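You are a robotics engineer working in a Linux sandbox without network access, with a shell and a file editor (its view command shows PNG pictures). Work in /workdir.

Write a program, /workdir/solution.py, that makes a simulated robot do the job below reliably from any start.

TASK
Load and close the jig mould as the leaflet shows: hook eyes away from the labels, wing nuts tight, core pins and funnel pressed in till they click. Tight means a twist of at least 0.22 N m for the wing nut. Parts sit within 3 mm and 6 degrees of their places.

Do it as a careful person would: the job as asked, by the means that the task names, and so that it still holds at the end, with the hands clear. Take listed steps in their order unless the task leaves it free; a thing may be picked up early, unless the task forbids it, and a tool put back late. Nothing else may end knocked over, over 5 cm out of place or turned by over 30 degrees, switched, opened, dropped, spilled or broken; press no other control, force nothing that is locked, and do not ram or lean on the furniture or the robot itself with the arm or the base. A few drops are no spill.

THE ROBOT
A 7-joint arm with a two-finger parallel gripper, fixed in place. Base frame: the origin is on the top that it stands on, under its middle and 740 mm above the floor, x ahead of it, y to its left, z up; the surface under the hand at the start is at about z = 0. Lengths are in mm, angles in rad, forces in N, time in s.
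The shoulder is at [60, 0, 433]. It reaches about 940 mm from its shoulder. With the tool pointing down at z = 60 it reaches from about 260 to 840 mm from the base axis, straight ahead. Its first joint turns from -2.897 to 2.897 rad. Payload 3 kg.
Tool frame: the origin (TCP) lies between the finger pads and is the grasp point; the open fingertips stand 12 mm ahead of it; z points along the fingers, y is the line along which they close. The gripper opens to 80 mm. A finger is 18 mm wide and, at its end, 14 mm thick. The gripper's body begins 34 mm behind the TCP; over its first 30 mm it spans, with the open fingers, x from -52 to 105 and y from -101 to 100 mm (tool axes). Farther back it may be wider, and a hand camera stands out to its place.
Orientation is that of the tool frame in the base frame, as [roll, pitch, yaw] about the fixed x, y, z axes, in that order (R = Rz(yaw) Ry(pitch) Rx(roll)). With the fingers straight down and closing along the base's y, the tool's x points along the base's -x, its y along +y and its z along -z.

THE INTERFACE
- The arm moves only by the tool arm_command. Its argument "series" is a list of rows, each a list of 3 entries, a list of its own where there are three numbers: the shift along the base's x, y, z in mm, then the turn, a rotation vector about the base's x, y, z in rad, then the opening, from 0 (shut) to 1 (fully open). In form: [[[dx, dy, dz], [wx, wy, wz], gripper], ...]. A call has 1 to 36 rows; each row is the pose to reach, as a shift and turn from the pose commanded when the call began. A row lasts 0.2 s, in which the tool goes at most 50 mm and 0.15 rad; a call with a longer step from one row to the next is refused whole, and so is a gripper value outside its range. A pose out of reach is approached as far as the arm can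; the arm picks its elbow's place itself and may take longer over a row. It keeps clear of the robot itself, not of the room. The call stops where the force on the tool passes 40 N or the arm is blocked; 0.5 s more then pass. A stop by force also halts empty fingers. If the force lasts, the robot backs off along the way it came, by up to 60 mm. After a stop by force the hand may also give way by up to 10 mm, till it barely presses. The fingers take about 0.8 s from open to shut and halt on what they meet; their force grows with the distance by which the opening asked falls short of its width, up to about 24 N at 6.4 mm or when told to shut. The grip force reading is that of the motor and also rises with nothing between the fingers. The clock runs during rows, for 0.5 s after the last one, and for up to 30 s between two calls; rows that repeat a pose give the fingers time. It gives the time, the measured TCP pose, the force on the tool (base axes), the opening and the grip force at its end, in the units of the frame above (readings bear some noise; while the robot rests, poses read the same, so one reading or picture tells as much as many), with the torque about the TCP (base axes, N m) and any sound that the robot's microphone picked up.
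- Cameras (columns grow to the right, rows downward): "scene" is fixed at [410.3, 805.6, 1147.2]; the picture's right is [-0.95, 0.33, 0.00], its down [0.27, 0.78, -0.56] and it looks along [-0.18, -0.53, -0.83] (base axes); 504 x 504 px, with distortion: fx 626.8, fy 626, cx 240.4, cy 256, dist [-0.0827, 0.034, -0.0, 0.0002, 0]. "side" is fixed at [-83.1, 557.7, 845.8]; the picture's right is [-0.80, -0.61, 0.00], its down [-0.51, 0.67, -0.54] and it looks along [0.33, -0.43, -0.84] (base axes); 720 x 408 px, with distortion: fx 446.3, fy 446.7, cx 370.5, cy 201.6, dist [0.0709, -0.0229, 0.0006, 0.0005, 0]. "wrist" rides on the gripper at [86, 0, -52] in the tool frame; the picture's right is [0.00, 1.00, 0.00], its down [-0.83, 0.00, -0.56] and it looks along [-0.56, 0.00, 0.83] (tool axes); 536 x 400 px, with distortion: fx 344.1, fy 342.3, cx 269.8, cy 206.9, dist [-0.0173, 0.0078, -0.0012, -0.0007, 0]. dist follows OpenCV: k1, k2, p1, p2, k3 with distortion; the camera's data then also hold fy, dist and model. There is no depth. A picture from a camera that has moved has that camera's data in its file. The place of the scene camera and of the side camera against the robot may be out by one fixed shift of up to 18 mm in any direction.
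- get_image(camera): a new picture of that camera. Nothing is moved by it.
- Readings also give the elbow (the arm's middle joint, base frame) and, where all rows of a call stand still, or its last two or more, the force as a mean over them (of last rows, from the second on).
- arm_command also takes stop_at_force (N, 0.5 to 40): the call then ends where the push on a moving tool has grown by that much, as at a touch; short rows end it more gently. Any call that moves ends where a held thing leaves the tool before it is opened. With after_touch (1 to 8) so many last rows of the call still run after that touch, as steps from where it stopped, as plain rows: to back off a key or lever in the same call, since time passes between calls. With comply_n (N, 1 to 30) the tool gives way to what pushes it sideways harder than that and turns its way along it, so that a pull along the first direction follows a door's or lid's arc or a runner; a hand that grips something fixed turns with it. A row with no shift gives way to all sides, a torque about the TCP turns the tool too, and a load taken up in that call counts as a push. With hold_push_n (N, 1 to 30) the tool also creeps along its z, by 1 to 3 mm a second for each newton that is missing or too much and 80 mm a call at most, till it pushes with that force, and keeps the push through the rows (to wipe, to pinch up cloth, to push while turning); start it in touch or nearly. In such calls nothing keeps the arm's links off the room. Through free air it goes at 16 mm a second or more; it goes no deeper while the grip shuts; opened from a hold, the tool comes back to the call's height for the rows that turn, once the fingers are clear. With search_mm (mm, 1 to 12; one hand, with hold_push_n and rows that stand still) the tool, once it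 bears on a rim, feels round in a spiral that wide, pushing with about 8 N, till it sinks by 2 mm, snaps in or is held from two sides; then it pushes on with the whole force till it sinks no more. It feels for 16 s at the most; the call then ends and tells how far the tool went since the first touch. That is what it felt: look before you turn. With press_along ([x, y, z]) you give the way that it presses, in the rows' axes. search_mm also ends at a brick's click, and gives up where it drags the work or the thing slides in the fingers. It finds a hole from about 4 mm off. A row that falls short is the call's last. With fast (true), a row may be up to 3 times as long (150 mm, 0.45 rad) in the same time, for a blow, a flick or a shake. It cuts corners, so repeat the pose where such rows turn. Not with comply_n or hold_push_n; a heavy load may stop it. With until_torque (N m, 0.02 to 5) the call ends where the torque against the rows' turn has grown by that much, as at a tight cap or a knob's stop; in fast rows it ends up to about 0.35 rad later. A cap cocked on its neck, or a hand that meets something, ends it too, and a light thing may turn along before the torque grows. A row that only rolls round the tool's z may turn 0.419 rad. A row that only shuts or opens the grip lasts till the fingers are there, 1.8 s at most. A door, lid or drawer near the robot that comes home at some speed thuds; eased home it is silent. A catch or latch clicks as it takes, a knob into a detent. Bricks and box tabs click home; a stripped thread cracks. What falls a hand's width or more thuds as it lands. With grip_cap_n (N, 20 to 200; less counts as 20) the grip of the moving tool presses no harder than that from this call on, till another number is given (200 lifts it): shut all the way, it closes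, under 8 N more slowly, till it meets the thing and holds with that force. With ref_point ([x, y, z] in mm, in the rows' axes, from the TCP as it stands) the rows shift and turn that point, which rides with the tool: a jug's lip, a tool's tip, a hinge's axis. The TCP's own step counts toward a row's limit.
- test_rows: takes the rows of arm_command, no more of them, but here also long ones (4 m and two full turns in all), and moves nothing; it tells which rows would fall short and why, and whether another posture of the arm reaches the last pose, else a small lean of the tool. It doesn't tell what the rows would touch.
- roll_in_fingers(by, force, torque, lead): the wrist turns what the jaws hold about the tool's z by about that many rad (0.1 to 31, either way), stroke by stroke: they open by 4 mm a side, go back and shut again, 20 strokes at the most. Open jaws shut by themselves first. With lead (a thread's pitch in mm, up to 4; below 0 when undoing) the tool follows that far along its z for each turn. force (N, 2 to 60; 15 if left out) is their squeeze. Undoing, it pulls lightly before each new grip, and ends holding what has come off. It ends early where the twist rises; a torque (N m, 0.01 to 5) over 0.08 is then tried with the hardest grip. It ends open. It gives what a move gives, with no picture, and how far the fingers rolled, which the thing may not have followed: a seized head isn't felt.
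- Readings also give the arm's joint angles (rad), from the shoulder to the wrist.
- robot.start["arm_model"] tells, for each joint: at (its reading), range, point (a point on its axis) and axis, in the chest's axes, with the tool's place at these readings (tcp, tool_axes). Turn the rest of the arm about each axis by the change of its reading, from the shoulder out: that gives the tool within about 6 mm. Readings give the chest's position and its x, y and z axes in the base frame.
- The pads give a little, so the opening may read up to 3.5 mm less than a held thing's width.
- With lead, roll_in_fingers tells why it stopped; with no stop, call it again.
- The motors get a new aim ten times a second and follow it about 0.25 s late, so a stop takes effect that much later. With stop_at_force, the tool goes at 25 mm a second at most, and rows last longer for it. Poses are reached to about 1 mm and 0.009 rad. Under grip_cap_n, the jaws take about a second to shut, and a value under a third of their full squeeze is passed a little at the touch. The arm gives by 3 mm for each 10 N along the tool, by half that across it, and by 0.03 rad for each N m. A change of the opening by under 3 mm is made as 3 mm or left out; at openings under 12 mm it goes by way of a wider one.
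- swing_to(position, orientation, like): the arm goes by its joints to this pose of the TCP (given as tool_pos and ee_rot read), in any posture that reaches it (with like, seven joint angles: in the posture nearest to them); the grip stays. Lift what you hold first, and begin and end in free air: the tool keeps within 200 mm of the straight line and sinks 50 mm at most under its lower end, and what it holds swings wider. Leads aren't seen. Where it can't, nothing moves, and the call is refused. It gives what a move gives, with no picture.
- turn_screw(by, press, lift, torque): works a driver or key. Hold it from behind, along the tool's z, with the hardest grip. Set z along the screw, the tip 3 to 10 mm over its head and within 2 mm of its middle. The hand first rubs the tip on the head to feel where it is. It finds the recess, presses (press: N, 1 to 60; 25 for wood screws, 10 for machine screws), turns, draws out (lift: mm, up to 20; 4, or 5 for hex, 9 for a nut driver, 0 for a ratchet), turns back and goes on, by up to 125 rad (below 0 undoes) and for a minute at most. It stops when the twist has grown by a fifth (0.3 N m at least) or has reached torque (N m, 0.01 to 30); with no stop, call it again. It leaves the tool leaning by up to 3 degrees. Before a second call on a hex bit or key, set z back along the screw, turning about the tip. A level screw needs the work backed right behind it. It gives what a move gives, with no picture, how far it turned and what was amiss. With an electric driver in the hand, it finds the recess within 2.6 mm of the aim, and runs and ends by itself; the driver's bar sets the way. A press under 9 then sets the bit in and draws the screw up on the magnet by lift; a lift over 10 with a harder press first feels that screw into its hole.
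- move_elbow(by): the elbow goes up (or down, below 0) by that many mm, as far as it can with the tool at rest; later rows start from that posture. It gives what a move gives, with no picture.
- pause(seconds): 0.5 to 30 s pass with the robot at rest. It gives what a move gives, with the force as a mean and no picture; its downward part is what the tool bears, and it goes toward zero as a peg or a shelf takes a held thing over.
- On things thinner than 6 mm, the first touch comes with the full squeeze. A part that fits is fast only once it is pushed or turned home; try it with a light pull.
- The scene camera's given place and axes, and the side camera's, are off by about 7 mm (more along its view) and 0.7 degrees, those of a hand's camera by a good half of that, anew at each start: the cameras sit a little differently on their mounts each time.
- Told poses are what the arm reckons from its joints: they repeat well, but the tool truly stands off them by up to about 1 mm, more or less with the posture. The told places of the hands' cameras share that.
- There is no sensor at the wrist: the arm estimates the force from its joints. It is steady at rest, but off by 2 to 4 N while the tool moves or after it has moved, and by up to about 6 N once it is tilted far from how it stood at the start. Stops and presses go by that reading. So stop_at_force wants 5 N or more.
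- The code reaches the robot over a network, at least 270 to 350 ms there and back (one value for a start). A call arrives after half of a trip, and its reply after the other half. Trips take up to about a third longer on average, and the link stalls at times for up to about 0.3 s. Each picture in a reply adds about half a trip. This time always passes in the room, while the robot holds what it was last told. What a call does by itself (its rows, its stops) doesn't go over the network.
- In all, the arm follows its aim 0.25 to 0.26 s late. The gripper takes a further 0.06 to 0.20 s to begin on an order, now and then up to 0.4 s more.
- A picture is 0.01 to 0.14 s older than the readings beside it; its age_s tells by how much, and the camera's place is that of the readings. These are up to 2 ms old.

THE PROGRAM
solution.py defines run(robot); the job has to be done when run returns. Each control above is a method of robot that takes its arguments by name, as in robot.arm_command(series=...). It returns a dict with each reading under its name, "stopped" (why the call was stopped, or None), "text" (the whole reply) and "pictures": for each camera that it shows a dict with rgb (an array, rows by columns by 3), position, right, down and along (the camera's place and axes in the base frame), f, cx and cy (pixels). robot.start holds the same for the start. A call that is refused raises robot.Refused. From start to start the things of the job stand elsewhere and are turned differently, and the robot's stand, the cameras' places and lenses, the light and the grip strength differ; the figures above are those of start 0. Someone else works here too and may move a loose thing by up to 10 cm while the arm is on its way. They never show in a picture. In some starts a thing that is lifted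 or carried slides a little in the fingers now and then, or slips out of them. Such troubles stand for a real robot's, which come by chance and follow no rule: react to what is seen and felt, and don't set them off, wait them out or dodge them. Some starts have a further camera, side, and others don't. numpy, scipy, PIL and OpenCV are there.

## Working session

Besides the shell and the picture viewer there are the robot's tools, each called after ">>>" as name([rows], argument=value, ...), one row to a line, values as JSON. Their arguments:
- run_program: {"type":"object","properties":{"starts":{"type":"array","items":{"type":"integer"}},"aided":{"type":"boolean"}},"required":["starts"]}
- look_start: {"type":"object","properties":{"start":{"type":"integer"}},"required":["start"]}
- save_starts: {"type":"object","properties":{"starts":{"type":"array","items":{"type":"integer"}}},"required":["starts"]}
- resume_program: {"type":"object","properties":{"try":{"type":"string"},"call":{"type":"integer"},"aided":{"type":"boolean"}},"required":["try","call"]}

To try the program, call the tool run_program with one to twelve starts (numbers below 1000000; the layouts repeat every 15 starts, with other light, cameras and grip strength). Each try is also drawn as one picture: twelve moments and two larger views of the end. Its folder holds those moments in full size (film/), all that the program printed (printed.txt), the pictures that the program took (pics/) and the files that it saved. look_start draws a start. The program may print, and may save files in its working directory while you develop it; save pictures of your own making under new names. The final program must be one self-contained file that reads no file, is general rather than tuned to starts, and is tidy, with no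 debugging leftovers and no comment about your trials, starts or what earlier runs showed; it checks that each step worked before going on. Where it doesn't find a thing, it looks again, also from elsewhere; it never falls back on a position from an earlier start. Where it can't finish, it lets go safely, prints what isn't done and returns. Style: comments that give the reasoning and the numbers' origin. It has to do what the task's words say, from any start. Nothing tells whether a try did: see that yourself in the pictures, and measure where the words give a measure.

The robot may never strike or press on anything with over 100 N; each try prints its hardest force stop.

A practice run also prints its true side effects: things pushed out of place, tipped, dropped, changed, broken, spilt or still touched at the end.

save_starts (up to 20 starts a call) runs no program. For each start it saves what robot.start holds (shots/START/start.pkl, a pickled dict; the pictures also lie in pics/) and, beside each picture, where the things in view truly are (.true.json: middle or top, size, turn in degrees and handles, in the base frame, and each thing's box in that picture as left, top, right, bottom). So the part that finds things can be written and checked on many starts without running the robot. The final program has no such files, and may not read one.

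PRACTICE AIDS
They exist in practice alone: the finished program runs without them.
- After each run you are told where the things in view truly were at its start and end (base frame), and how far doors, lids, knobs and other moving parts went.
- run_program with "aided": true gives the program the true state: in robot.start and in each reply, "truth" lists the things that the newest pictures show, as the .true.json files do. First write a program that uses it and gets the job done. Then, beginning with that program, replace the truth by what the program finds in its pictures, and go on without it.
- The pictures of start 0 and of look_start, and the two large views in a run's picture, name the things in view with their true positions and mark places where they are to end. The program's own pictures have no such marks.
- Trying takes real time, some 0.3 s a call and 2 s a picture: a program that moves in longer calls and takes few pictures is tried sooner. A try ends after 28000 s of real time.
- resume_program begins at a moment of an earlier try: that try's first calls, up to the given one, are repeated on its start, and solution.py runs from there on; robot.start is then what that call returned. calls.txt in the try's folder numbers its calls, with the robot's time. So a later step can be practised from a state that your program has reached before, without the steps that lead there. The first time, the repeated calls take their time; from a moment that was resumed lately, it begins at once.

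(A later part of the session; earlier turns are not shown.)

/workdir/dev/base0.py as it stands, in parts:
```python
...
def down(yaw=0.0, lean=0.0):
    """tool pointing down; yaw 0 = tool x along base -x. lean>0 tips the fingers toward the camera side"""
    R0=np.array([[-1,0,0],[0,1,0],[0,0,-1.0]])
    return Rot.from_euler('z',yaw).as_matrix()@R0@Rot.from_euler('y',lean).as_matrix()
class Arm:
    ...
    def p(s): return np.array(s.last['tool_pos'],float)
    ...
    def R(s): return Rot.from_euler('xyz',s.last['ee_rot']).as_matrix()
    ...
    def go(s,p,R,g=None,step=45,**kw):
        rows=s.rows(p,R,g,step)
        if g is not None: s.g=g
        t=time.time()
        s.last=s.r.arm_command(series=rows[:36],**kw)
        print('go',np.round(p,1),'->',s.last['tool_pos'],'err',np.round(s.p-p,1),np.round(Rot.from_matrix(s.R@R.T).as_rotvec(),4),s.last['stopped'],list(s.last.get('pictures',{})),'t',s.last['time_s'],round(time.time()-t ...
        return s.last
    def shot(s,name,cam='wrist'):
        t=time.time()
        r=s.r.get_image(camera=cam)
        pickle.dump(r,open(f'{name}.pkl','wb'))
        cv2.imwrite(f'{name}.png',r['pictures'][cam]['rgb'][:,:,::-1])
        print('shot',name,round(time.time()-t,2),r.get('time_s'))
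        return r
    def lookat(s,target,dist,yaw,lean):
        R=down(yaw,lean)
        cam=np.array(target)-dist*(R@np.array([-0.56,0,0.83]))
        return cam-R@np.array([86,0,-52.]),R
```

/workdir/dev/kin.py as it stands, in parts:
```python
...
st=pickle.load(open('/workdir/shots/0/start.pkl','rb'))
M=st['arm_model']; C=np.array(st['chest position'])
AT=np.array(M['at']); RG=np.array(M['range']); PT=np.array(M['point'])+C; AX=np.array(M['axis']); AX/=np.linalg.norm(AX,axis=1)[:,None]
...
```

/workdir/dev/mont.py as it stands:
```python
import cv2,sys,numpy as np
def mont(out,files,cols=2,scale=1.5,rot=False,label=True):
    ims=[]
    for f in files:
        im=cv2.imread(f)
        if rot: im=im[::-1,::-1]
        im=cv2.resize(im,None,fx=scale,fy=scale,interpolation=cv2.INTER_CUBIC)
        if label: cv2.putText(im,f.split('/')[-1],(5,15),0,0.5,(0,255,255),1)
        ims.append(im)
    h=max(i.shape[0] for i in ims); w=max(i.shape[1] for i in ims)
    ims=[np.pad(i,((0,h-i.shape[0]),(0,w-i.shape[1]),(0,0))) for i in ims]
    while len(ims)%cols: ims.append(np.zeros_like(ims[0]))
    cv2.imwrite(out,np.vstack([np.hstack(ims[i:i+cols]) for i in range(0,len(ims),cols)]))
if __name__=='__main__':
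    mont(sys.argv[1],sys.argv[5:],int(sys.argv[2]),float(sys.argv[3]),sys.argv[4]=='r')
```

View /workdir/view/w.png

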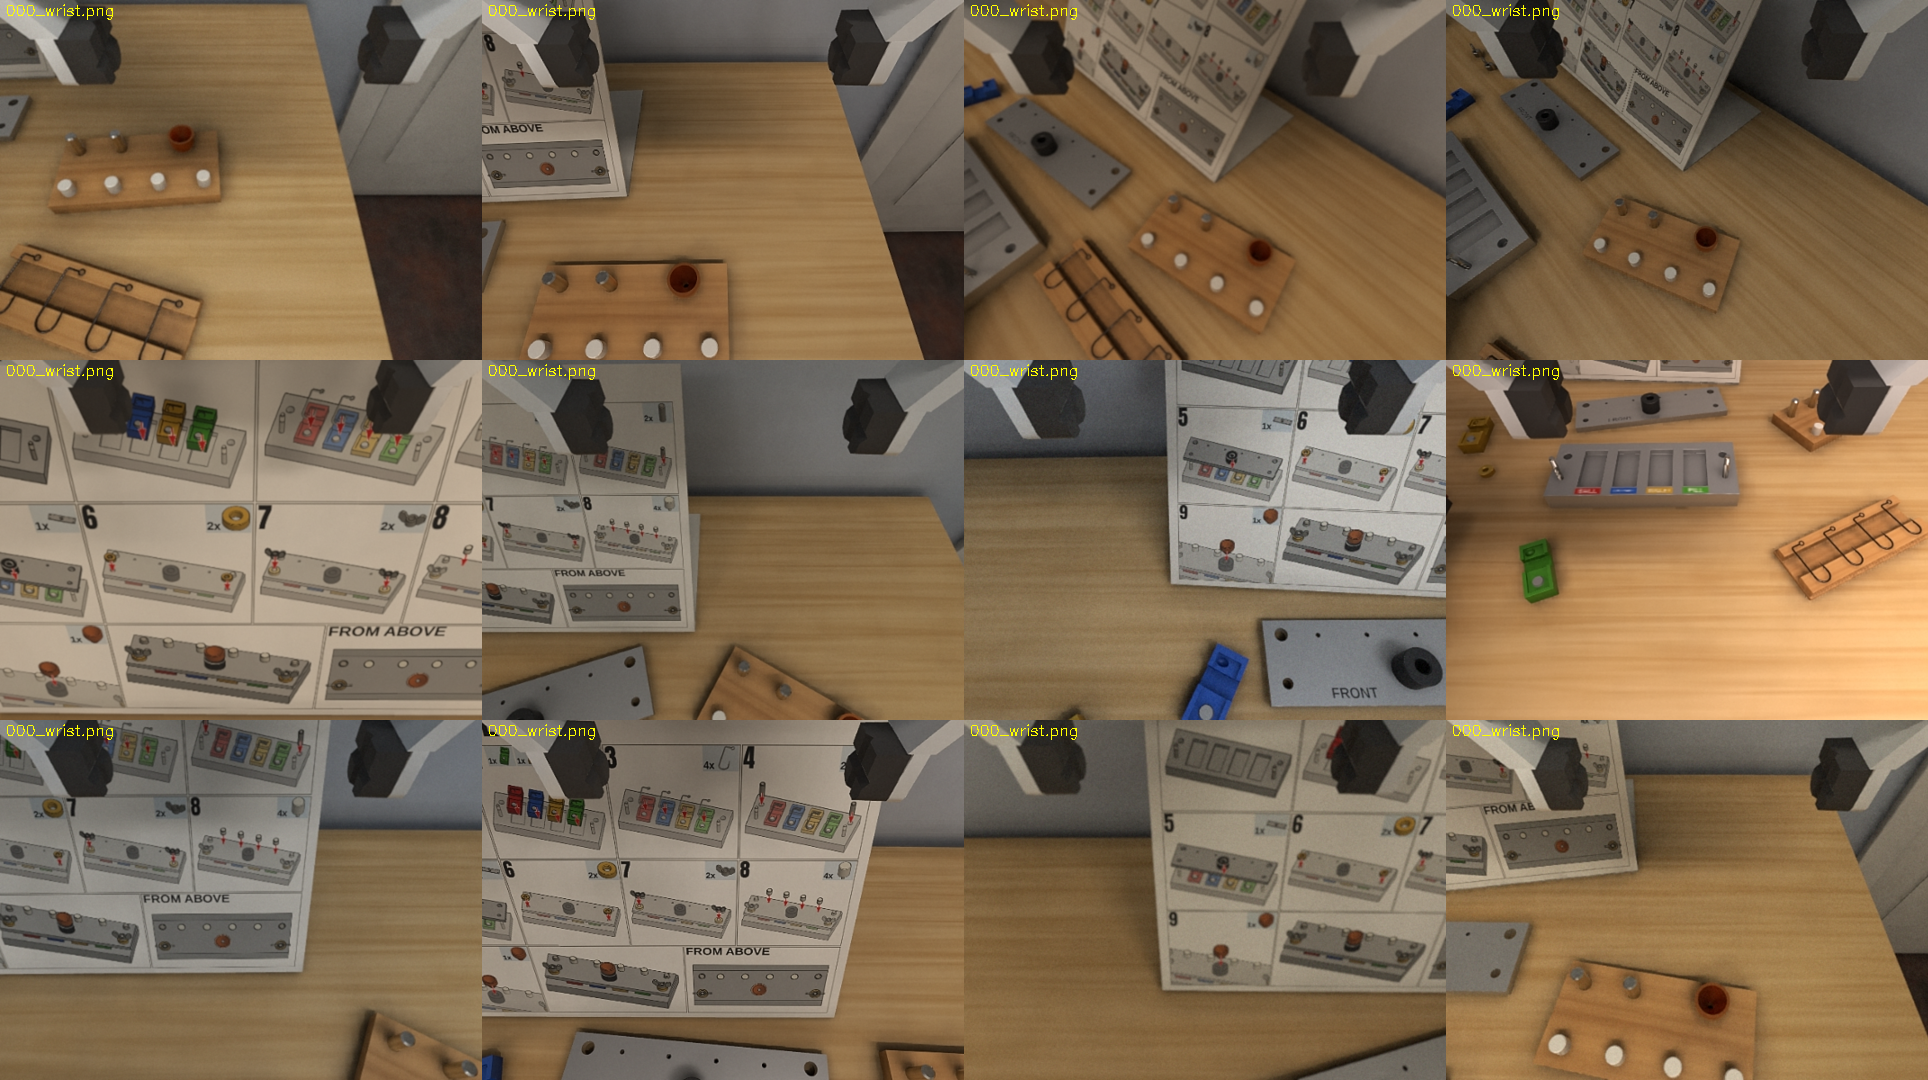

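```bash
cd /workdir; cat > dev/cam.py <<'EOF'
import numpy as np, cv2, pickle
def proj(c,P):
    P=np.asarray(P,float)-c['position']; R=np.array([c['right'],c['down'],c['along']])
    X=P@R.T; x=X[...,0]/X[...,2]; y=X[...,1]/X[...,2]; r=x*x+y*y
    k1,k2,p1,p2,k3=c['dist']; k=1+k1*r+k2*r*r+k3*r**3
    return np.stack([c['f']*(x*k+2*p1*x*y+p2*(r+2*x*x))+c['cx'],c['fy']*(y*k+p1*(r+2*y*y)+2*p2*x*y)+c['cy']],-1)
def top(c,x0,x1,y0,y1,z,s=1.0):
    xs=np.arange(x1,x0,-s); ys=np.arange(y1,y0,-s)
    X,Y=np.meshgrid(xs,ys,indexing='ij')
    uv=proj(c,np.stack([X,Y,np.full_like(X,z,dtype=float)],-1)).astype(np.float32)
    return cv2.remap(c['rgb'],uv[...,0],uv[...,1],cv2.INTER_CUBIC)
def grid(im,x1,y1,s,step=100):
    im=im.copy()
    for x in range(-1000,1001,step):
        r=int((x1-x)/s); cv2.line(im,(0,r),(im.shape[1],r),(0,255,255),1); cv2.putText(im,str(x),(2,r-2),0,0.4,(255,255,0),1)
        c=int((y1-x)/s); cv2.line(im,(c,0),(c,im.shape[0]),(0,255,255),1); cv2.putText(im,str(x),(c+2,12),0,0.4,(255,255,0),1)
    return im
EOF
python3 - <<'EOF'
import sys; sys.path.insert(0,'/workdir/dev')
from cam import *
o=[]
for i,cn,z in [(0,'scene',100),(4,'scene',100),(0,'side',0),(4,'scene',0)]:
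    d=pickle.load(open(f'/workdir/shots/{i}/start.pkl','rb'))
    o.append(grid(top(d['pictures'][cn],-350,750,-500,600,z,1.5),750,600,1.5))
cv2.imwrite('/workdir/view/t.png',np.vstack([np.hstack(o[:2]),np.hstack(o[2:])])[:,:,::-1])
EOF
```

```text
(no output)
```

View /workdir/view/t.png

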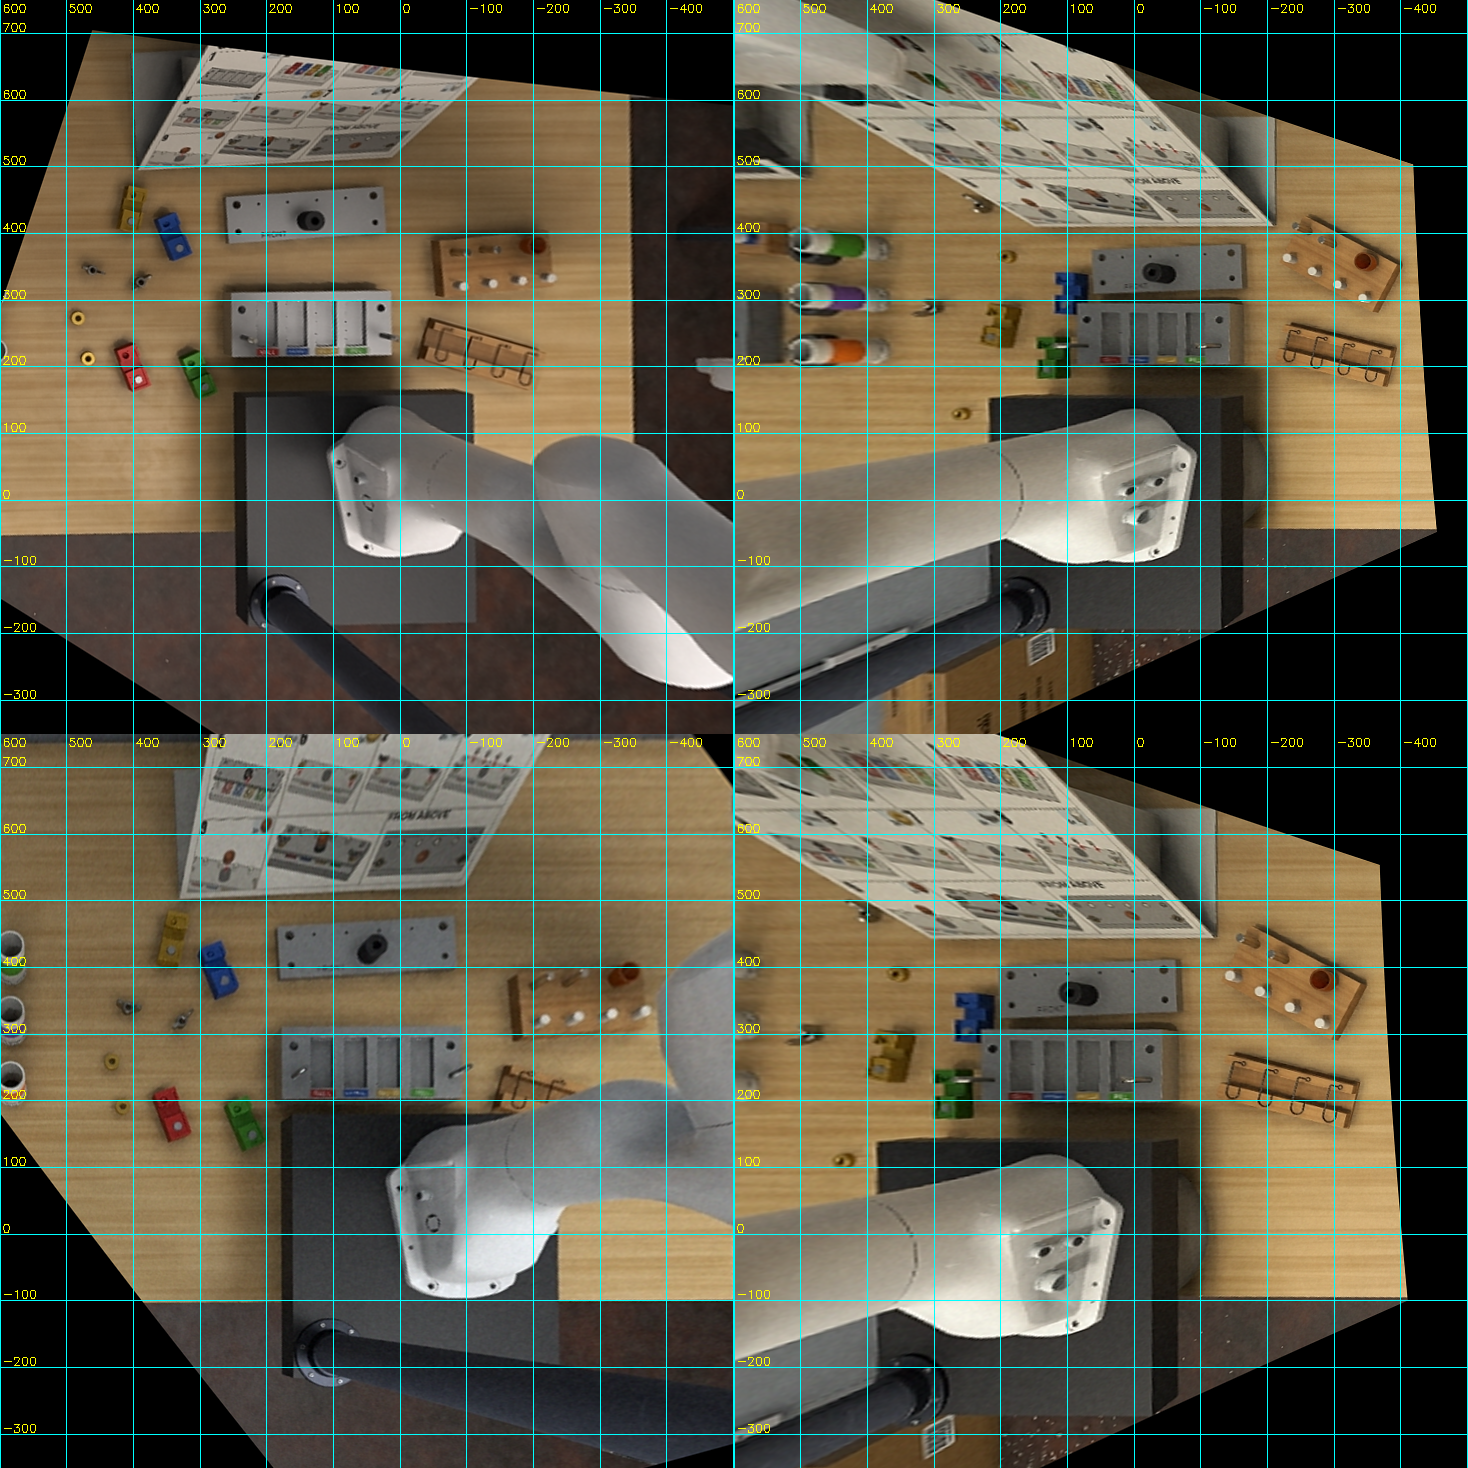

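```bash
cd /workdir; cat dev/base0.py > solution.py; cat >> solution.py <<'EOF'
def rpy(R): return list(map(float,Rot.from_matrix(R).as_euler('xyz')))
def run(robot):
    a=Arm(robot)
    a.go([330,-200,200],down())
    def sw(p,R,like):
        try:
            r=robot.swing_to(position=list(map(float,p)),orientation=rpy(R),like=like); a.last=r
            print('swing',p,'->',r['tool_pos'],r['joint angles'],r['time_s'],r['stopped'],r['elbow'],r["joints allow a turn about the tool's z of"])
        except robot.Refused as e: print('refused',e)
    def test(p,R):
        d=np.array(p,float)-a.p; w=Rot.from_matrix(R@a.R.T).as_rotvec()
        r=robot.test_rows(series=[[list(map(float,d)),list(map(float,w)),1.0]])
        print('test',p,np.round(w,2),{k:v for k,v in r.items() if k not in('truth','pictures')})
    sw([300,65,110],down(np.pi),[1.7,-0.9,-2.2,2.9,-2.1,0.8,-1.6])
    a.go([248,65,80],down(np.pi))
    test([248,65,30],down(np.pi))
    test([248,65,30],down(np.pi/2))
    test([248,65,60],down(np.pi/2))
    test([248,65,70],down(np.pi/2))
    test([248,65,30],down(-np.pi/2))
    test([248,65,200],down(np.pi))
    test([200,65,40],down(np.pi))
    test([230,-50,40],down(np.pi))
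    test([230,180,40],down(np.pi))
    test([198,-127,40],down(np.pi*0.75))
    test([198,-127,60],down(np.pi*0.75))
    test([198,-127,70],down(np.pi*0.75))
    cum=a.p.copy(); 
    def rel(d,w=(0,0,0),n=1,hold=0,**kw):
        nonlocal cum
        p0=a.p;R0=a.R
        rows=[[[float(x*k/n) for x in d],[float(x*k/n) for x in w],1.0] for k in range(1,n+1)]
        a.last=robot.arm_command(series=rows+rows[-1:]*hold,**kw); cum=cum+d
        print('rel',d,w,n,hold,'moved',np.round(a.p-p0,2),'cumerr',np.round(a.p-cum,2),np.round(Rot.from_matrix(a.R@down(np.pi).T).as_rotvec()*1000),a.last['force'],a.last['torque'])
    for k in range(2): rel([0,0,0])
    for k in range(4): rel([0.3,0,0])
    for k in range(4): rel([-0.3,0,0])
    for k in range(3): rel([0,0.5,0])
    for k in range(3): rel([0,-0.5,0])
    for k in range(3):
        rel([0,0,-15]); rel([0,0,15])
    for k in range(2):
        rel([0,0,-15],n=6,hold=4); rel([0,0,15],n=6,hold=4)
    for k in range(6): rel([0,0,-3])
    for k in range(3): rel([0,0,0],[0.004,0,0])
    for k in range(3): rel([0,0,0],[0,0,0.004])
    r=robot.pause(seconds=1); print(r['text'])
    a.shot('s','scene'); a.shot('si','side')
EOF
```

```text
(no output)
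```

>>> run_program(starts=[0])

```text
start 0: the program ran to its end; ended at 62 s after 56 calls; force stops 0; side effects: none; picture: runs/004_start0/film.png
truly, at the start (base frame, mm): mould base middle [245.0, 65.0, 32.0], turned -90.0 degrees; cavity insert middle [176.0, 350.0, 9.0], turned -70.0 degrees; heavy jig hook middle [206.0, -156.0, 19.0], turned -107.0 degrees; cavity insert middle [388.0, 281.0, 9.0], turned -69.0 degrees; heavy jig hook middle [192.0, -202.0, 19.0], turned -107.0 degrees; cavity insert middle [433.0, 347.0, 9.0], turned -102.0 degrees; heavy jig hook middle [178.0, -248.0, 19.0], turned -107.0 degrees; cavity insert middle [162.0, 242.0, 9.0], turned -67.0 degrees; heavy jig hook middle [165.0, -294.0, 19.0], turned -107.0 degrees; dowel pin middle [358.0, -174.0, 27.0], turned -85.0 degrees; dowel pin middle [361.0, -222.0, 27.0], turned -85.0 degrees; mould cover middle [421.0, 62.0, 16.0], turned -87.0 degrees; thick washer middle [190.0, 421.0, 4.0], turned -96.0 degrees; thick washer middle [256.0, 437.0, 4.0], turned -118.0 degrees; wing nut middle [314.0, 334.0, 11.0], turned -49.0 degrees; wing nut middle [335.0, 413.0, 11.0], turned -106.0 degrees
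truly, at the end (base frame, mm): mould base middle [245.0, 65.0, 32.0], turned -90.0 degrees; cavity insert middle [176.0, 350.0, 9.0], turned -70.0 degrees; heavy jig hook middle [206.0, -156.0, 19.0], turned -107.0 degrees; cavity insert middle [388.0, 281.0, 9.0], turned -69.0 degrees; cavity insert middle [433.0, 347.0, 9.0], turned -102.0 degrees; cavity insert middle [162.0, 242.0, 9.0], turned -67.0 degrees; dowel pin middle [358.0, -174.0, 27.0], turned -85.0 degrees; dowel pin middle [361.0, -222.0, 27.0], turned -85.0 degrees; mould cover middle [421.0, 62.0, 16.0], turned -87.0 degrees; thick washer middle [190.0, 421.0, 4.0], turned -96.0 degrees; thick washer middle [256.0, 437.0, 4.0], turned -118.0 degrees; wing nut middle [314.0, 334.0, 11.0], turned -49.0 degrees; wing nut middle [335.0, 413.0, 11.0], turned -106.0 degrees; core pin middle [303.0, -178.0, 21.0], turned -85.0 degrees; core pin middle [307.0, -226.0, 21.0], turned -85.0 degrees; core pin middle [311.0, -274.0, 21.0], turned -85.0 degrees
-2.  2. -2.] [-0.4, 0.2, 0.7] [0.0, -0.11, 0.07]
rel [0, 0, -15] (0, 0, 0) 6 4 moved [  0.4  -0.2 -15.2] cumerr [ 0.3 -0.6 -0.2] [-2.  2. -2.] [0.8, -0.3, 0.2] [-0.07, -0.17, 0.11]
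rel [0, 0, 15] (0, 0, 0) 6 4 moved [ 0.   0.6 15.2] cumerr [0.3 0.  0. ] [-2.  2. -2.] [0.5, -1.7, -1.1] [0.06, 0.0, 0.1]
rel [0, 0, -15] (0, 0, 0) 6 4 moved [  0.1  -0.3 -14.7] cumerr [ 0.4 -0.3  0.3] [-2.  2. -2.] [-2.0, -1.3, 0.6] [0.03, -0.08, 0.13]
rel [0, 0, 15] (0, 0, 0) 6 4 moved [ 0.   0.2 14.5] cumerr [ 0.4 -0.1 -0.2] [-2.  2. -2.] [0.1, -0.4, -1.5] [-0.04, 0.1, 0.2]
rel [0, 0, -3] (0, 0, 0) 1 0 moved [ 0.2  0.  -2.3] cumerr [ 0.6 -0.1  0.5] [-2.  2. -2.] [-0.4, -0.9, 0.3] [0.06, 0.1, 0.21]
rel [0, 0, -3] (0, 0, 0) 1 0 moved [-0.2 -0.1 -2.9] cumerr [ 0.4 -0.2  0.6] [-2.  2. -2.] [0.9, -0.2, 0.7] [-0.01, 0.18, 0.21]
rel [0, 0, -3] (0, 0, 0) 1 0 moved [-0.3  0.2 -3.4] cumerr [0.1 0.  0.2] [-2.  2. -2.] [0.2, 0.0, -0.1] [-0.05, 0.12, 0.27]
rel [0, 0, -3] (0, 0, 0) 1 0 moved [ 0.3  0.  -3. ] cumerr [0.4 0.  0.2] [-2.  2. -2.] [-0.1, 0.2, -0.7] [-0.08, 0.09, 0.27]
rel [0, 0, -3] (0, 0, 0) 1 0 moved [-0.2 -0.4 -2.7] cumerr [ 0.2 -0.4  0.5] [-2.  2. -2.] [-1.0, 0.4, 0.2] [-0.13, -0.01, 0.17]
rel [0, 0, -3] (0, 0, 0) 1 0 moved [ 0.1  0.4 -3.6] cumerr [ 0.3  0.  -0.1] [-2.  2. -2.] [-0.7, -0.1, -0.8] [-0.04, -0.01, 0.15]
rel [0, 0, 0] [0.004, 0, 0] 1 0 moved [-0.1 -0.2  0.1] cumerr [ 0.2 -0.2  0. ] [-2.  2. -2.] [-0.6, -0.1, -0.6] [-0.04, 0.0, 0.16]
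rel [0, 0, 0] [0.004, 0, 0] 1 0 moved [ 0.  -0.1 -0.1] cumerr [ 0.2 -0.3 -0.1] [ 7. -0. -2.] [-0.5, -0.9, -1.4] [0.01, 0.06, 0.09]
rel [0, 0, 0] [0.004, 0, 0] 1 0 moved [0. 0. 0.] cumerr [ 0.2 -0.3 -0.1] [ 7. -0. -2.] [-0.5, -1.0, -1.2] [0.01, 0.06, 0.09]
rel [0, 0, 0] [0, 0, 0.004] 1 0 moved [0. 0. 0.] cumerr [ 0.2 -0.3 -0.1] [ 7. -0. -2.] [-0.6, -0.9, -1.3] [0.02, 0.04, 0.09]
rel [0, 0, 0] [0, 0, 0.004] 1 0 moved [0. 0. 0.] cumerr [ 0.2 -0.3 -0.1] [7. 0. 7.] [-0.5, -0.4, -1.0] [-0.06, 0.03, 0.09]
rel [0, 0, 0] [0, 0, 0.004] 1 0 moved [0.  0.1 0. ] cumerr [ 0.2 -0.2 -0.1] [7. 0. 7.] [-0.4, -0.4, -1.0] [-0.05, 0.04, 0.09]
time_s: 60.5
tool_pos: [247.9, 64.3, 61.6]
ee_rot: [-3.135, 0.0, 0.007]
force: [-0.3, -0.2, -1.0]
mean force: [-0.33, -0.38, -1.03]
torque: [-0.07, 0.05, 0.1]
width: 80.2
gripper_force: 0.1
joint angles: [-1.93, -0.599, 2.721, 2.808, 2.328, 0.328, 1.637]
elbow: [176.2, 213.0, 651.0]
chest position: [-0.2, 0.1, 433.0]
chest axes: [[1.0, 0.0, 0.0], [0.0, 1.0, 0.0], [0.0, 0.0, 1.0]]
shot s 0.56 None
shot si 0.67 None
```

```bash
cd /workdir; cut -c1-420 runs/004_start0/printed.txt | head -44; python3 dev/mont.py view/m1.png 2 1.5 n runs/004_start0/s.png runs/004_start0/si.png
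```

```text
go [ 330 -200  200] -> [330.1, -199.2, 200.0] err [0.1 0.8 0. ] [-0.0016  0.002  -0.0004] None [] t 1.7 0.83 [-0.892, -0.065, 0.274, 2.925, 0.051, 0.281, -0.668]
refused it found no way there; nothing moved
go [248  65  80] -> [247.7, 64.5, 79.7] err [-0.3 -0.5 -0.3] [-0.0016  0.002  -0.002 ] None [] t 8.2 2.92 [-1.974, -0.508, 2.747, 2.836, 2.286, 0.251, 1.66]
test [248, 65, 30] [ 0. -0.  0.] {'stopped': None, 'text': 'every row is in reach', 'every row is in reach': ''}
test [248, 65, 30] [-0.   -0.   -1.57] {'stopped': None, 'text': 'would fall short: row 1 (row 1: joint 3, 7 at its end (1 is at the shoulder); short by 27.0 mm and 0.855 rad; no clear posture reaches the last pose from here; it does with the tool turned by [-0.192, 0.192, 0.0] rad about the base axes)', 'would fall short': 'row 1 (row 1: joint 3, 7 at its end (1 is at the shoulder); short by 27.0 mm and 0.855 rad; n
test [248, 65, 60] [-0.   -0.   -1.57] {'stopped': None, 'text': 'would fall short: row 1 (row 1: joint 3, 7 at its end (1 is at the shoulder); short by 11.0 mm and 0.908 rad; another posture of the arm reaches the last pose)', 'would fall short': 'row 1 (row 1: joint 3, 7 at its end (1 is at the shoulder); short by 11.0 mm and 0.908 rad; another posture of the arm reaches the last pose)'}
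test [248, 65, 70] [-0.   -0.   -1.57] {'stopped': None, 'text': 'would fall short: row 1 (row 1: joint 3, 7 at its end (1 is at the shoulder); short by 5.0 mm and 0.908 rad; another posture of the arm reaches the last pose)', 'would fall short': 'row 1 (row 1: joint 3, 7 at its end (1 is at the shoulder); short by 5.0 mm and 0.908 rad; another posture of the arm reaches the last pose)'}
test [248, 65, 30] [ 0.   -0.    1.57] {'stopped': None, 'text': "would fall short: row 1 (row 1: the arm would meet the robot's body; short by 10.0 mm and 0.297 rad; no clear posture reaches the last pose from here; it does with the tool turned by [0.0, 0.262, 0.0] rad about the base axes)", 'would fall short': "row 1 (row 1: the arm would meet the robot's body; short by 10.0 mm and 0.297 rad; no clear posture reach
test [248, 65, 200] [ 0. -0.  0.] {'stopped': None, 'text': 'would fall short: row 1 (row 1: joint 3, 4, 7 at its end (1 is at the shoulder); short by 56.0 mm and 0.0 rad; another posture of the arm reaches the last pose)', 'would fall short': 'row 1 (row 1: joint 3, 4, 7 at its end (1 is at the shoulder); short by 56.0 mm and 0.0 rad; another posture of the arm reaches the last pose)'}
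test [200, 65, 40] [ 0. -0.  0.] {'stopped': None, 'text': 'every row is in reach', 'every row is in reach': ''}
test [230, -50, 40] [ 0. -0.  0.] {'stopped': None, 'text': 'every row is in reach', 'every row is in reach': ''}
test [230, 180, 40] [ 0. -0.  0.] {'stopped': None, 'text': 'every row is in reach', 'every row is in reach': ''}
test [198, -127, 40] [ 0.   -0.   -0.78] {'stopped': None, 'text': 'every row is in reach', 'every row is in reach': ''}
test [198, -127, 60] [ 0.   -0.   -0.78] {'stopped': None, 'text': 'every row is in reach', 'every row is in reach': ''}
test [198, -127, 70] [ 0.   -0.   -0.78] {'stopped': None, 'text': 'every row is in reach', 'every row is in reach': ''}
rel [0, 0, 0] (0, 0, 0) 1 0 moved [ 0.1 -0.2  0. ] cumerr [ 0.1 -0.2  0. ] [-2.  2. -2.] [-1.2, 0.6, -1.8] [-0.13, -0.25, 0.07]
rel [0, 0, 0] (0, 0, 0) 1 0 moved [0. 0. 0.] cumerr [ 0.1 -0.2  0. ] [-2.  2. -2.] [-1.3, 0.5, -1.7] [-0.13, -0.26, 0.07]
rel [0.3, 0, 0] (0, 0, 0) 1 0 moved [0. 0. 0.] cumerr [-0.2 -0.2  0. ] [-2.  2. -2.] [-1.4, 0.5, -1.6] [-0.13, -0.27, 0.07]
rel [0.3, 0, 0] (0, 0, 0) 1 0 moved [0. 0. 0.] cumerr [-0.5 -0.2  0. ] [-2.  2. -2.] [-1.1, 0.5, -1.6] [-0.13, -0.25, 0.08]
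rel [0.3, 0, 0] (0, 0, 0) 1 0 moved [ 1.  -0.6  0. ] cumerr [ 0.2 -0.8  0. ] [-2.  2. -2.] [-0.9, 0.6, -1.3] [-0.15, -0.21, 0.09]
rel [0.3, 0, 0] (0, 0, 0) 1 0 moved [-0.1  0.   0. ] cumerr [-0.2 -0.8  0. ] [-2.  2. -2.] [-0.8, 0.6, -1.3] [-0.16, -0.2, 0.1]
rel [-0.3, 0, 0] (0, 0, 0) 1 0 moved [0. 0. 0.] cumerr [ 0.1 -0.8  0. ] [-2.  2. -2.] [-0.9, 0.6, -1.2] [-0.14, -0.2, 0.1]
rel [-0.3, 0, 0] (0, 0, 0) 1 0 moved [0. 0. 0.] cumerr [ 0.4 -0.8  0. ] [-2.  2. -2.] [-1.0, 0.5, -1.4] [-0.14, -0.22, 0.09]
rel [-0.3, 0, 0] (0, 0, 0) 1 0 moved [-0.9  0.4 -0.2] cumerr [-0.2 -0.4 -0.2] [-2.  2. -2.] [-1.3, 0.4, -1.4] [-0.12, -0.23, 0.07]
rel [-0.3, 0, 0] (0, 0, 0) 1 0 moved [0.1 0.  0. ] cumerr [ 0.2 -0.4 -0.2] [-2.  2. -2.] [-1.3, 0.5, -1.6] [-0.13, -0.22, 0.08]
rel [0, 0.5, 0] (0, 0, 0) 1 0 moved [0. 0. 0.] cumerr [ 0.2 -0.9 -0.2] [-2.  2. -2.] [-1.4, 0.5, -1.5] [-0.12, -0.23, 0.07]
rel [0, 0.5, 0] (0, 0, 0) 1 0 moved [0.3 1.  0.1] cumerr [ 0.5 -0.4 -0.1] [-2.  2. -2.] [-1.4, 0.3, -0.9] [-0.08, -0.18, 0.09]
rel [0, 0.5, 0] (0, 0, 0) 1 0 moved [0. 0. 0.] cumerr [ 0.5 -0.9 -0.1] [-2.  2. -2.] [-1.5, 0.3, -0.9] [-0.09, -0.19, 0.09]
rel [0, -0.5, 0] (0, 0, 0) 1 0 moved [0. 0. 0.] cumerr [ 0.5 -0.4 -0.1] [-2.  2. -2.] [-1.4, 0.3, -0.7] [-0.08, -0.18, 0.09]
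rel [0, -0.5, 0] (0, 0, 0) 1 0 moved [0. 0. 0.] cumerr [ 0.5  0.1 -0.1] [-2.  2. -2.] [-1.6, 0.2, -0.8] [-0.06, -0.19, 0.09]
rel [0, -0.5, 0] (0, 0, 0) 1 0 moved [-0.1 -0.9 -0.1] cumerr [ 0.4 -0.3 -0.2] [-2.  2. -2.] [-1.3, 0.0, -1.1] [-0.02, -0.16, 0.08]
rel [0, 0, -15] (0, 0, 0) 1 0 moved [  0.2   0.1 -15. ] cumerr [ 0.6 -0.2 -0.2] [-2.  2. -2.] [-1.6, -0.4, -0.3] [0.06, -0.35, 0.06]
rel [0, 0, 15] (0, 0, 0) 1 0 moved [-0.4 -0.2 15.5] cumerr [ 0.2 -0.4  0.3] [-2.  2. -2.] [0.3, -1.0, -0.3] [0.09, -0.2, 0.02]
rel [0, 0, -15] (0, 0, 0) 1 0 moved [  0.    0.2 -15.1] cumerr [ 0.2 -0.2  0.2] [-2.  2.  0.] [-0.5, -0.7, 1.7] [0.09, -0.19, -0.05]
rel [0, 0, 15] (0, 0, 0) 1 0 moved [-0.4  0.2 15.3] cumerr [-0.2  0.   0.5] [-2.  2. -2.] [0.4, -0.9, -0.6] [0.07, 0.04, 0.03]
rel [0, 0, -15] (0, 0, 0) 1 0 moved [  0.3  -0.9 -15.3] cumerr [ 0.1 -0.9  0.2] [-2.  2. -2.] [-0.4, -1.0, 0.7] [0.17, 0.0, -0.03]
rel [0, 0, 15] (0, 0, 0) 1 0 moved [-0.2  0.5 14.8] cumerr [-0.1 -0.4  0. ] [-2.  2. -2.] [-0.4, 0.2, 0.7] [0.0, -0.11, 0.07]
rel [0, 0, -15] (0, 0, 0) 6 4 moved [  0.4  -0.2 -15.2] cumerr [ 0.3 -0.6 -0.2] [-2.  2. -2.] [0.8, -0.3, 0.2] [-0.07, -0.17, 0.11]
rel [0, 0, 15] (0, 0, 0) 6 4 moved [ 0.   0.6 15.2] cumerr [0.3 0.  0. ] [-2.  2. -2.] [0.5, -1.7, -1.1] [0.06, 0.0, 0.1]
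rel [0, 0, -15] (0, 0, 0) 6 4 moved [  0.1  -0.3 -14.7] cumerr [ 0.4 -0.3  0.3] [-2.  2. -2.] [-2.0, -1.3, 0.6] [0.03, -0.08, 0.13]
rel [0, 0, 15] (0, 0, 0) 6 4 moved [ 0.   0.2 14.5] cumerr [ 0.4 -0.1 -0.2] [-2.  2. -2.] [0.1, -0.4, -1.5] [-0.04, 0.1, 0.2]
rel [0, 0, -3] (0, 0, 0) 1 0 moved [ 0.2  0.  -2.3] cumerr [ 0.6 -0.1  0.5] [-2.  2. -2.] [-0.4, -0.9, 0.3] [0.06, 0.1, 0.21]
rel [0, 0, -3] (0, 0, 0) 1 0 moved [-0.2 -0.1 -2.9] cumerr [ 0.4 -0.2  0.6] [-2.  2. -2.] [0.9, -0.2, 0.7] [-0.01, 0.18, 0.21]
rel [0, 0, -3] (0, 0, 0) 1 0 moved [-0.3  0.2 -3.4] cumerr [0.1 0.  0.2] [-2.  2. -2.] [0.2, 0.0, -0.1] [-0.05, 0.12, 0.27]
```

View /workdir/view/m1.png

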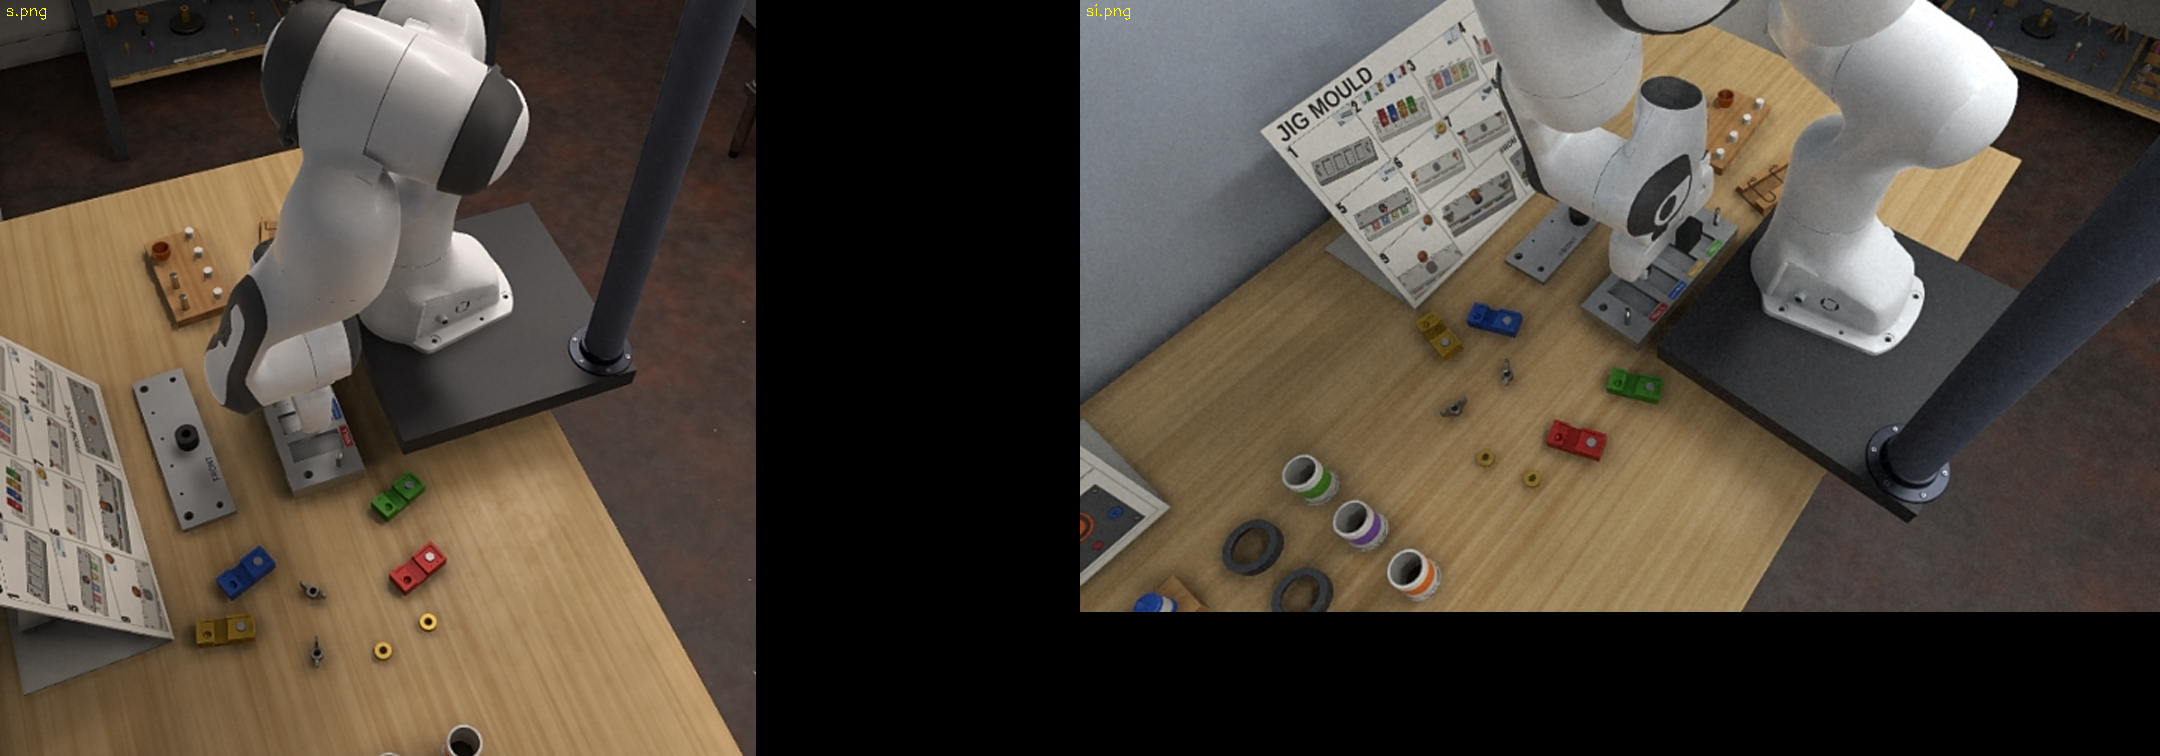

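```bash
cd /workdir; cat >> dev/base0.py <<'EOF'
def rpy(R): return list(map(float,Rot.from_matrix(R).as_euler('xyz')))
def yawof(R): return np.arctan2(-R[0,1],R[1,1])
def _turn(s,p,yaw0,yaw1,l0,l1):
    """go by yaw/lean interpolation"""
    p0=s.p; R0=s.R; n=int(np.ceil(max(np.linalg.norm(p-p0)/40,(abs(yaw1-yaw0)+abs(l1-l0))/0.13,1)))
    rows=[[list(map(float,(p-p0)*k/n)),list(map(float,Rot.from_matrix(down(yaw0+(yaw1-yaw0)*k/n,l0+(l1-l0)*k/n)@R0.T).as_rotvec())),s.g] for k in range(1,n+1)]
    s.last=s.r.arm_command(series=rows)
    print('turn',np.round(p),round(yaw1,2),round(l1,2),'err',np.round(np.linalg.norm(s.p-p),1),round(Rot.from_matrix(s.R@down(yaw1,l1).T).magnitude(),3),s.last['stopped'],s.last['time_s'],s.last['joint angles'])
def mv(s,p,yaw,lean=0):
    p=np.array(p,float)
    if not hasattr(s,'yaw'): s.yaw=0; s.lean=0
    m=int(np.ceil(max(abs(yaw-s.yaw)/2.5,1e-9))); p0=s.p; y0=s.yaw; l0=s.lean
    for k in range(1,m+1):
        y=y0+(yaw-y0)*k/m; l=l0+(lean-l0)*k/m
        _turn(s,p0+(p-p0)*k/m,s.yaw,y,s.lean,l); s.yaw=y; s.lean=l
Arm.mv=mv
def shot(s,name,cam='wrist'):
    r=s.r.get_image(camera=cam); c=r['pictures'][cam]
    c.update(tool_pos=s.last['tool_pos'],ee_rot=s.last['ee_rot'],q=s.last['joint angles'],width=s.last['width'])
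    pickle.dump(c,open(f'{name}.pkl','wb')); cv2.imwrite(f'{name}.png',c['rgb'][:,:,::-1]); return r
Arm.shot=shot
def see(s,name,t,d,yaw,lean,hi=None):
    p,R=s.lookat(t,d,yaw,lean)
    if hi is not None:
        s.mv([s.p[0],s.p[1],max(hi,s.p[2])],s.yaw,s.lean); s.mv([p[0],p[1],max(hi,p[2])],yaw,lean)
    s.mv(p,yaw,lean); s.shot(name)
Arm.see=see
EOF
cat dev/base0.py > solution.py; cat >> solution.py <<'EOF'
def run(robot):
    a=Arm(robot); pi=np.pi
    a.mv([330,-220,160],0)
    k=0
    def group(nm,t,views,hi=140):
        for i,(d,y,l) in enumerate(views): a.see(f'{nm}{i}',t,d,y,l,hi)
    group('blk',[335,-220,25],[(190,0,0.5),(170,0,-0.1),(200,0.9,0.1),(200,1.6,0.0),(200,2.4,0.0),(200,2.4,-0.4)])
    group('hk',[185,-250,20],[(170,2.3,0.0),(150,1.5,0.3),(180,1.6,-0.3)])
    a.mv([330,-200,140],2.4)
    a.mv([330,0,130],pi)
    for i,y in enumerate([-30,65,160]):
        for j,(x,z,l) in enumerate([(290,120,0),(250,85,0),(330,110,-0.35)]):
            a.mv([x,y,z],pi,l); a.shot(f'b{i}{j}')
    a.mv([300,160,120],pi)
    a.mv([290,160,100],pi/2); a.shot('b30')
    a.mv([290,60,100],pi/2); a.shot('b31')
    a.mv([290,-20,100],pi/2); a.shot('b32')
    a.mv([330,60,130],pi/2)
    group('cv',[421,62,12],[(230,pi/2,0.2),(220,pi/2,-0.2),(230,0,0.3),(200,0,-0.2)])
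    group('in',[400,300,10],[(150,0,0.5),(150,0.4,0),(170,1.57,0),(170,2.0,-0.3),(170,pi,0.1)])
    group('nt',[325,375,10],[(150,pi,0),(140,2.4,-0.3),(140,1.2,0.5),(150,0.6,-0.3),(140,0,0)])
    group('ws',[210,400,5],[(140,0,0.4),(140,1.2,0),(160,1.57,-0.4)])
    group('pl',[150,220,90],[(250,pi,0),(250,3.8,0),(250,4.5,0)],200)
EOF
```

```text
(no output)
```

>>> run_program(starts=[0], aided=true)

```text
start 0: the program ran to its end; ended at 192 s after 145 calls; force stops 0; side effects: none; picture: runs/005_start0/film.png
truly, at the start (base frame, mm): mould base middle [245.0, 65.0, 32.0], turned -90.0 degrees; cavity insert middle [176.0, 350.0, 9.0], turned -70.0 degrees; heavy jig hook middle [206.0, -156.0, 19.0], turned -107.0 degrees; cavity insert middle [388.0, 281.0, 9.0], turned -69.0 degrees; heavy jig hook middle [192.0, -202.0, 19.0], turned -107.0 degrees; cavity insert middle [433.0, 347.0, 9.0], turned -102.0 degrees; heavy jig hook middle [178.0, -248.0, 19.0], turned -107.0 degrees; cavity insert middle [162.0, 242.0, 9.0], turned -67.0 degrees; heavy jig hook middle [165.0, -294.0, 19.0], turned -107.0 degrees; dowel pin middle [358.0, -174.0, 27.0], turned -85.0 degrees; dowel pin middle [361.0, -222.0, 27.0], turned -85.0 degrees; mould cover middle [421.0, 62.0, 16.0], turned -87.0 degrees; thick washer middle [190.0, 421.0, 4.0], turned -96.0 degrees; thick washer middle [256.0, 437.0, 4.0], turned -118.0 degrees; wing nut middle [314.0, 334.0, 11.0], turned -49.0 degrees; wing nut middle [335.0, 413.0, 11.0], turned -106.0 degrees
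truly, at the end (base frame, mm): mould base middle [245.0, 65.0, 32.0], turned -90.0 degrees; cavity insert middle [176.0, 350.0, 9.0], turned -70.0 degrees; heavy jig hook middle [206.0, -156.0, 19.0], turned -107.0 degrees; cavity insert middle [388.0, 281.0, 9.0], turned -69.0 degrees; heavy jig hook middle [192.0, -202.0, 19.0], turned -107.0 degrees; cavity insert middle [433.0, 347.0, 9.0], turned -102.0 degrees; heavy jig hook middle [178.0, -248.0, 19.0], turned -107.0 degrees; cavity insert middle [162.0, 242.0, 9.0], turned -67.0 degrees; heavy jig hook middle [165.0, -294.0, 19.0], turned -107.0 degrees; dowel pin middle [358.0, -174.0, 27.0], turned -85.0 degrees; dowel pin middle [361.0, -222.0, 27.0], turned -85.0 degrees; mould cover middle [421.0, 62.0, 16.0], turned -87.0 degrees; thick washer middle [190.0, 421.0, 4.0], turned -96.0 degrees; thick washer middle [256.0, 437.0, 4.0], turned -118.0 degrees; wing nut middle [314.0, 334.0, 11.0], turned -49.0 degrees; wing nut middle [335.0, 413.0, 11.0], turned -106.0 degrees
075, 1.93, -0.958, 1.421, 0.429]
turn [309. 364. 140.] 0.6 -0.3 err 0.9 0.004 None 149.4 [-0.293, 0.782, 1.052, 2.515, -1.838, 0.653, 1.679]
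turn [309. 364.  80.] 0.6 -0.3 err 0.6 0.005 None 150.8 [-0.182, 0.937, 0.906, 2.428, -2.021, 0.696, 1.773]
turn [309. 364. 140.] 0.6 -0.3 err 1.0 0.009 None 152.5 [-0.283, 0.766, 1.045, 2.517, -1.845, 0.641, 1.703]
turn [333. 375. 140.] 0.0 0.0 err 0.5 0.008 None 154.7 [-0.291, 0.885, 1.086, 2.37, -1.307, 0.792, 1.787]
turn [333. 375.  74.] 0.0 0.0 err 0.5 0.008 None 155.9 [-0.173, 1.005, 0.916, 2.29, -1.482, 0.737, 1.878]
turn [332. 375. 140.] 0.0 0.0 err 1.0 0.007 None 157.7 [-0.293, 0.88, 1.082, 2.375, -1.319, 0.778, 1.803]
turn [242. 400. 140.] 0.0 0.4 err 1.0 0.007 None 160.1 [-0.29, 1.103, 1.147, 2.356, -0.995, 0.869, 1.63]
turn [242. 400.  61.] 0.0 0.4 err 0.7 0.003 None 161.4 [-0.166, 1.208, 0.958, 2.262, -1.127, 0.768, 1.644]
turn [242. 401. 140.] 0.0 0.4 err 0.3 0.004 None 163.1 [-0.286, 1.094, 1.145, 2.36, -0.997, 0.857, 1.632]
turn [213. 407. 140.] 1.2 0.0 err 0.7 0.005 None 166.5 [-0.168, 1.005, 1.183, 2.452, -1.456, 0.909, 0.93]
turn [213. 407.  69.] 1.2 0.0 err 0.9 0.004 None 168.5 [-0.044, 1.115, 0.997, 2.361, -1.623, 0.859, 1.002]
turn [213. 407. 140.] 1.2 0.0 err 0.6 0.006 None 170.2 [-0.173, 1.004, 1.18, 2.452, -1.45, 0.899, 0.923]
turn [210. 365. 140.] 1.57 -0.4 err 0.5 0.001 None 172.3 [-0.422, 1.005, 1.08, 2.637, -2.093, 0.536, 0.86]
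turn [210. 365.  78.] 1.57 -0.4 err 0.7 0.004 None 173.5 [-0.335, 1.166, 0.925, 2.536, -2.286, 0.583, 0.918]
turn [210. 365. 200.] 1.57 -0.4 err 1.0 0.009 None 175.7 [-0.553, 0.827, 1.288, 2.721, -1.827, 0.464, 0.75]
turn [204. 220. 246.] 3.14 0.0 err 0.8 0.002 None 181.0 [2.33, 0.133, -1.424, 2.611, -2.876, -0.529, 0.675]
turn [204. 220. 246.] 3.14 0.0 err 0.7 0.005 None 182.1 [2.334, 0.147, -1.442, 2.615, -2.85, -0.529, 0.642]
turn [205. 220. 245.] 3.14 0.0 err 0.1 0.006 None 183.6 [2.349, 0.161, -1.464, 2.616, -2.822, -0.532, 0.6]
turn [193. 253. 246.] 3.8 0.0 err 0.7 0.005 None 185.6 [2.264, 0.213, -1.295, 2.553, -2.752, -0.56, -0.016]
turn [193. 253. 246.] 3.8 0.0 err 0.8 0.008 None 186.6 [2.234, 0.213, -1.274, 2.555, -2.74, -0.56, -0.044]
turn [193. 253. 245.] 3.8 0.0 err 0.1 0.006 None 188.2 [2.253, 0.216, -1.286, 2.555, -2.745, -0.557, -0.021]
turn [161. 273. 246.] 4.5 0.0 err 0.8 0.008 None 190.2 [2.185, 0.173, -1.054, 2.519, -2.868, -0.557, -0.459]
turn [161. 273. 246.] 4.5 0.0 err 0.6 0.005 None 191.2 [2.175, 0.168, -1.051, 2.522, -2.857, -0.557, -0.471]
```

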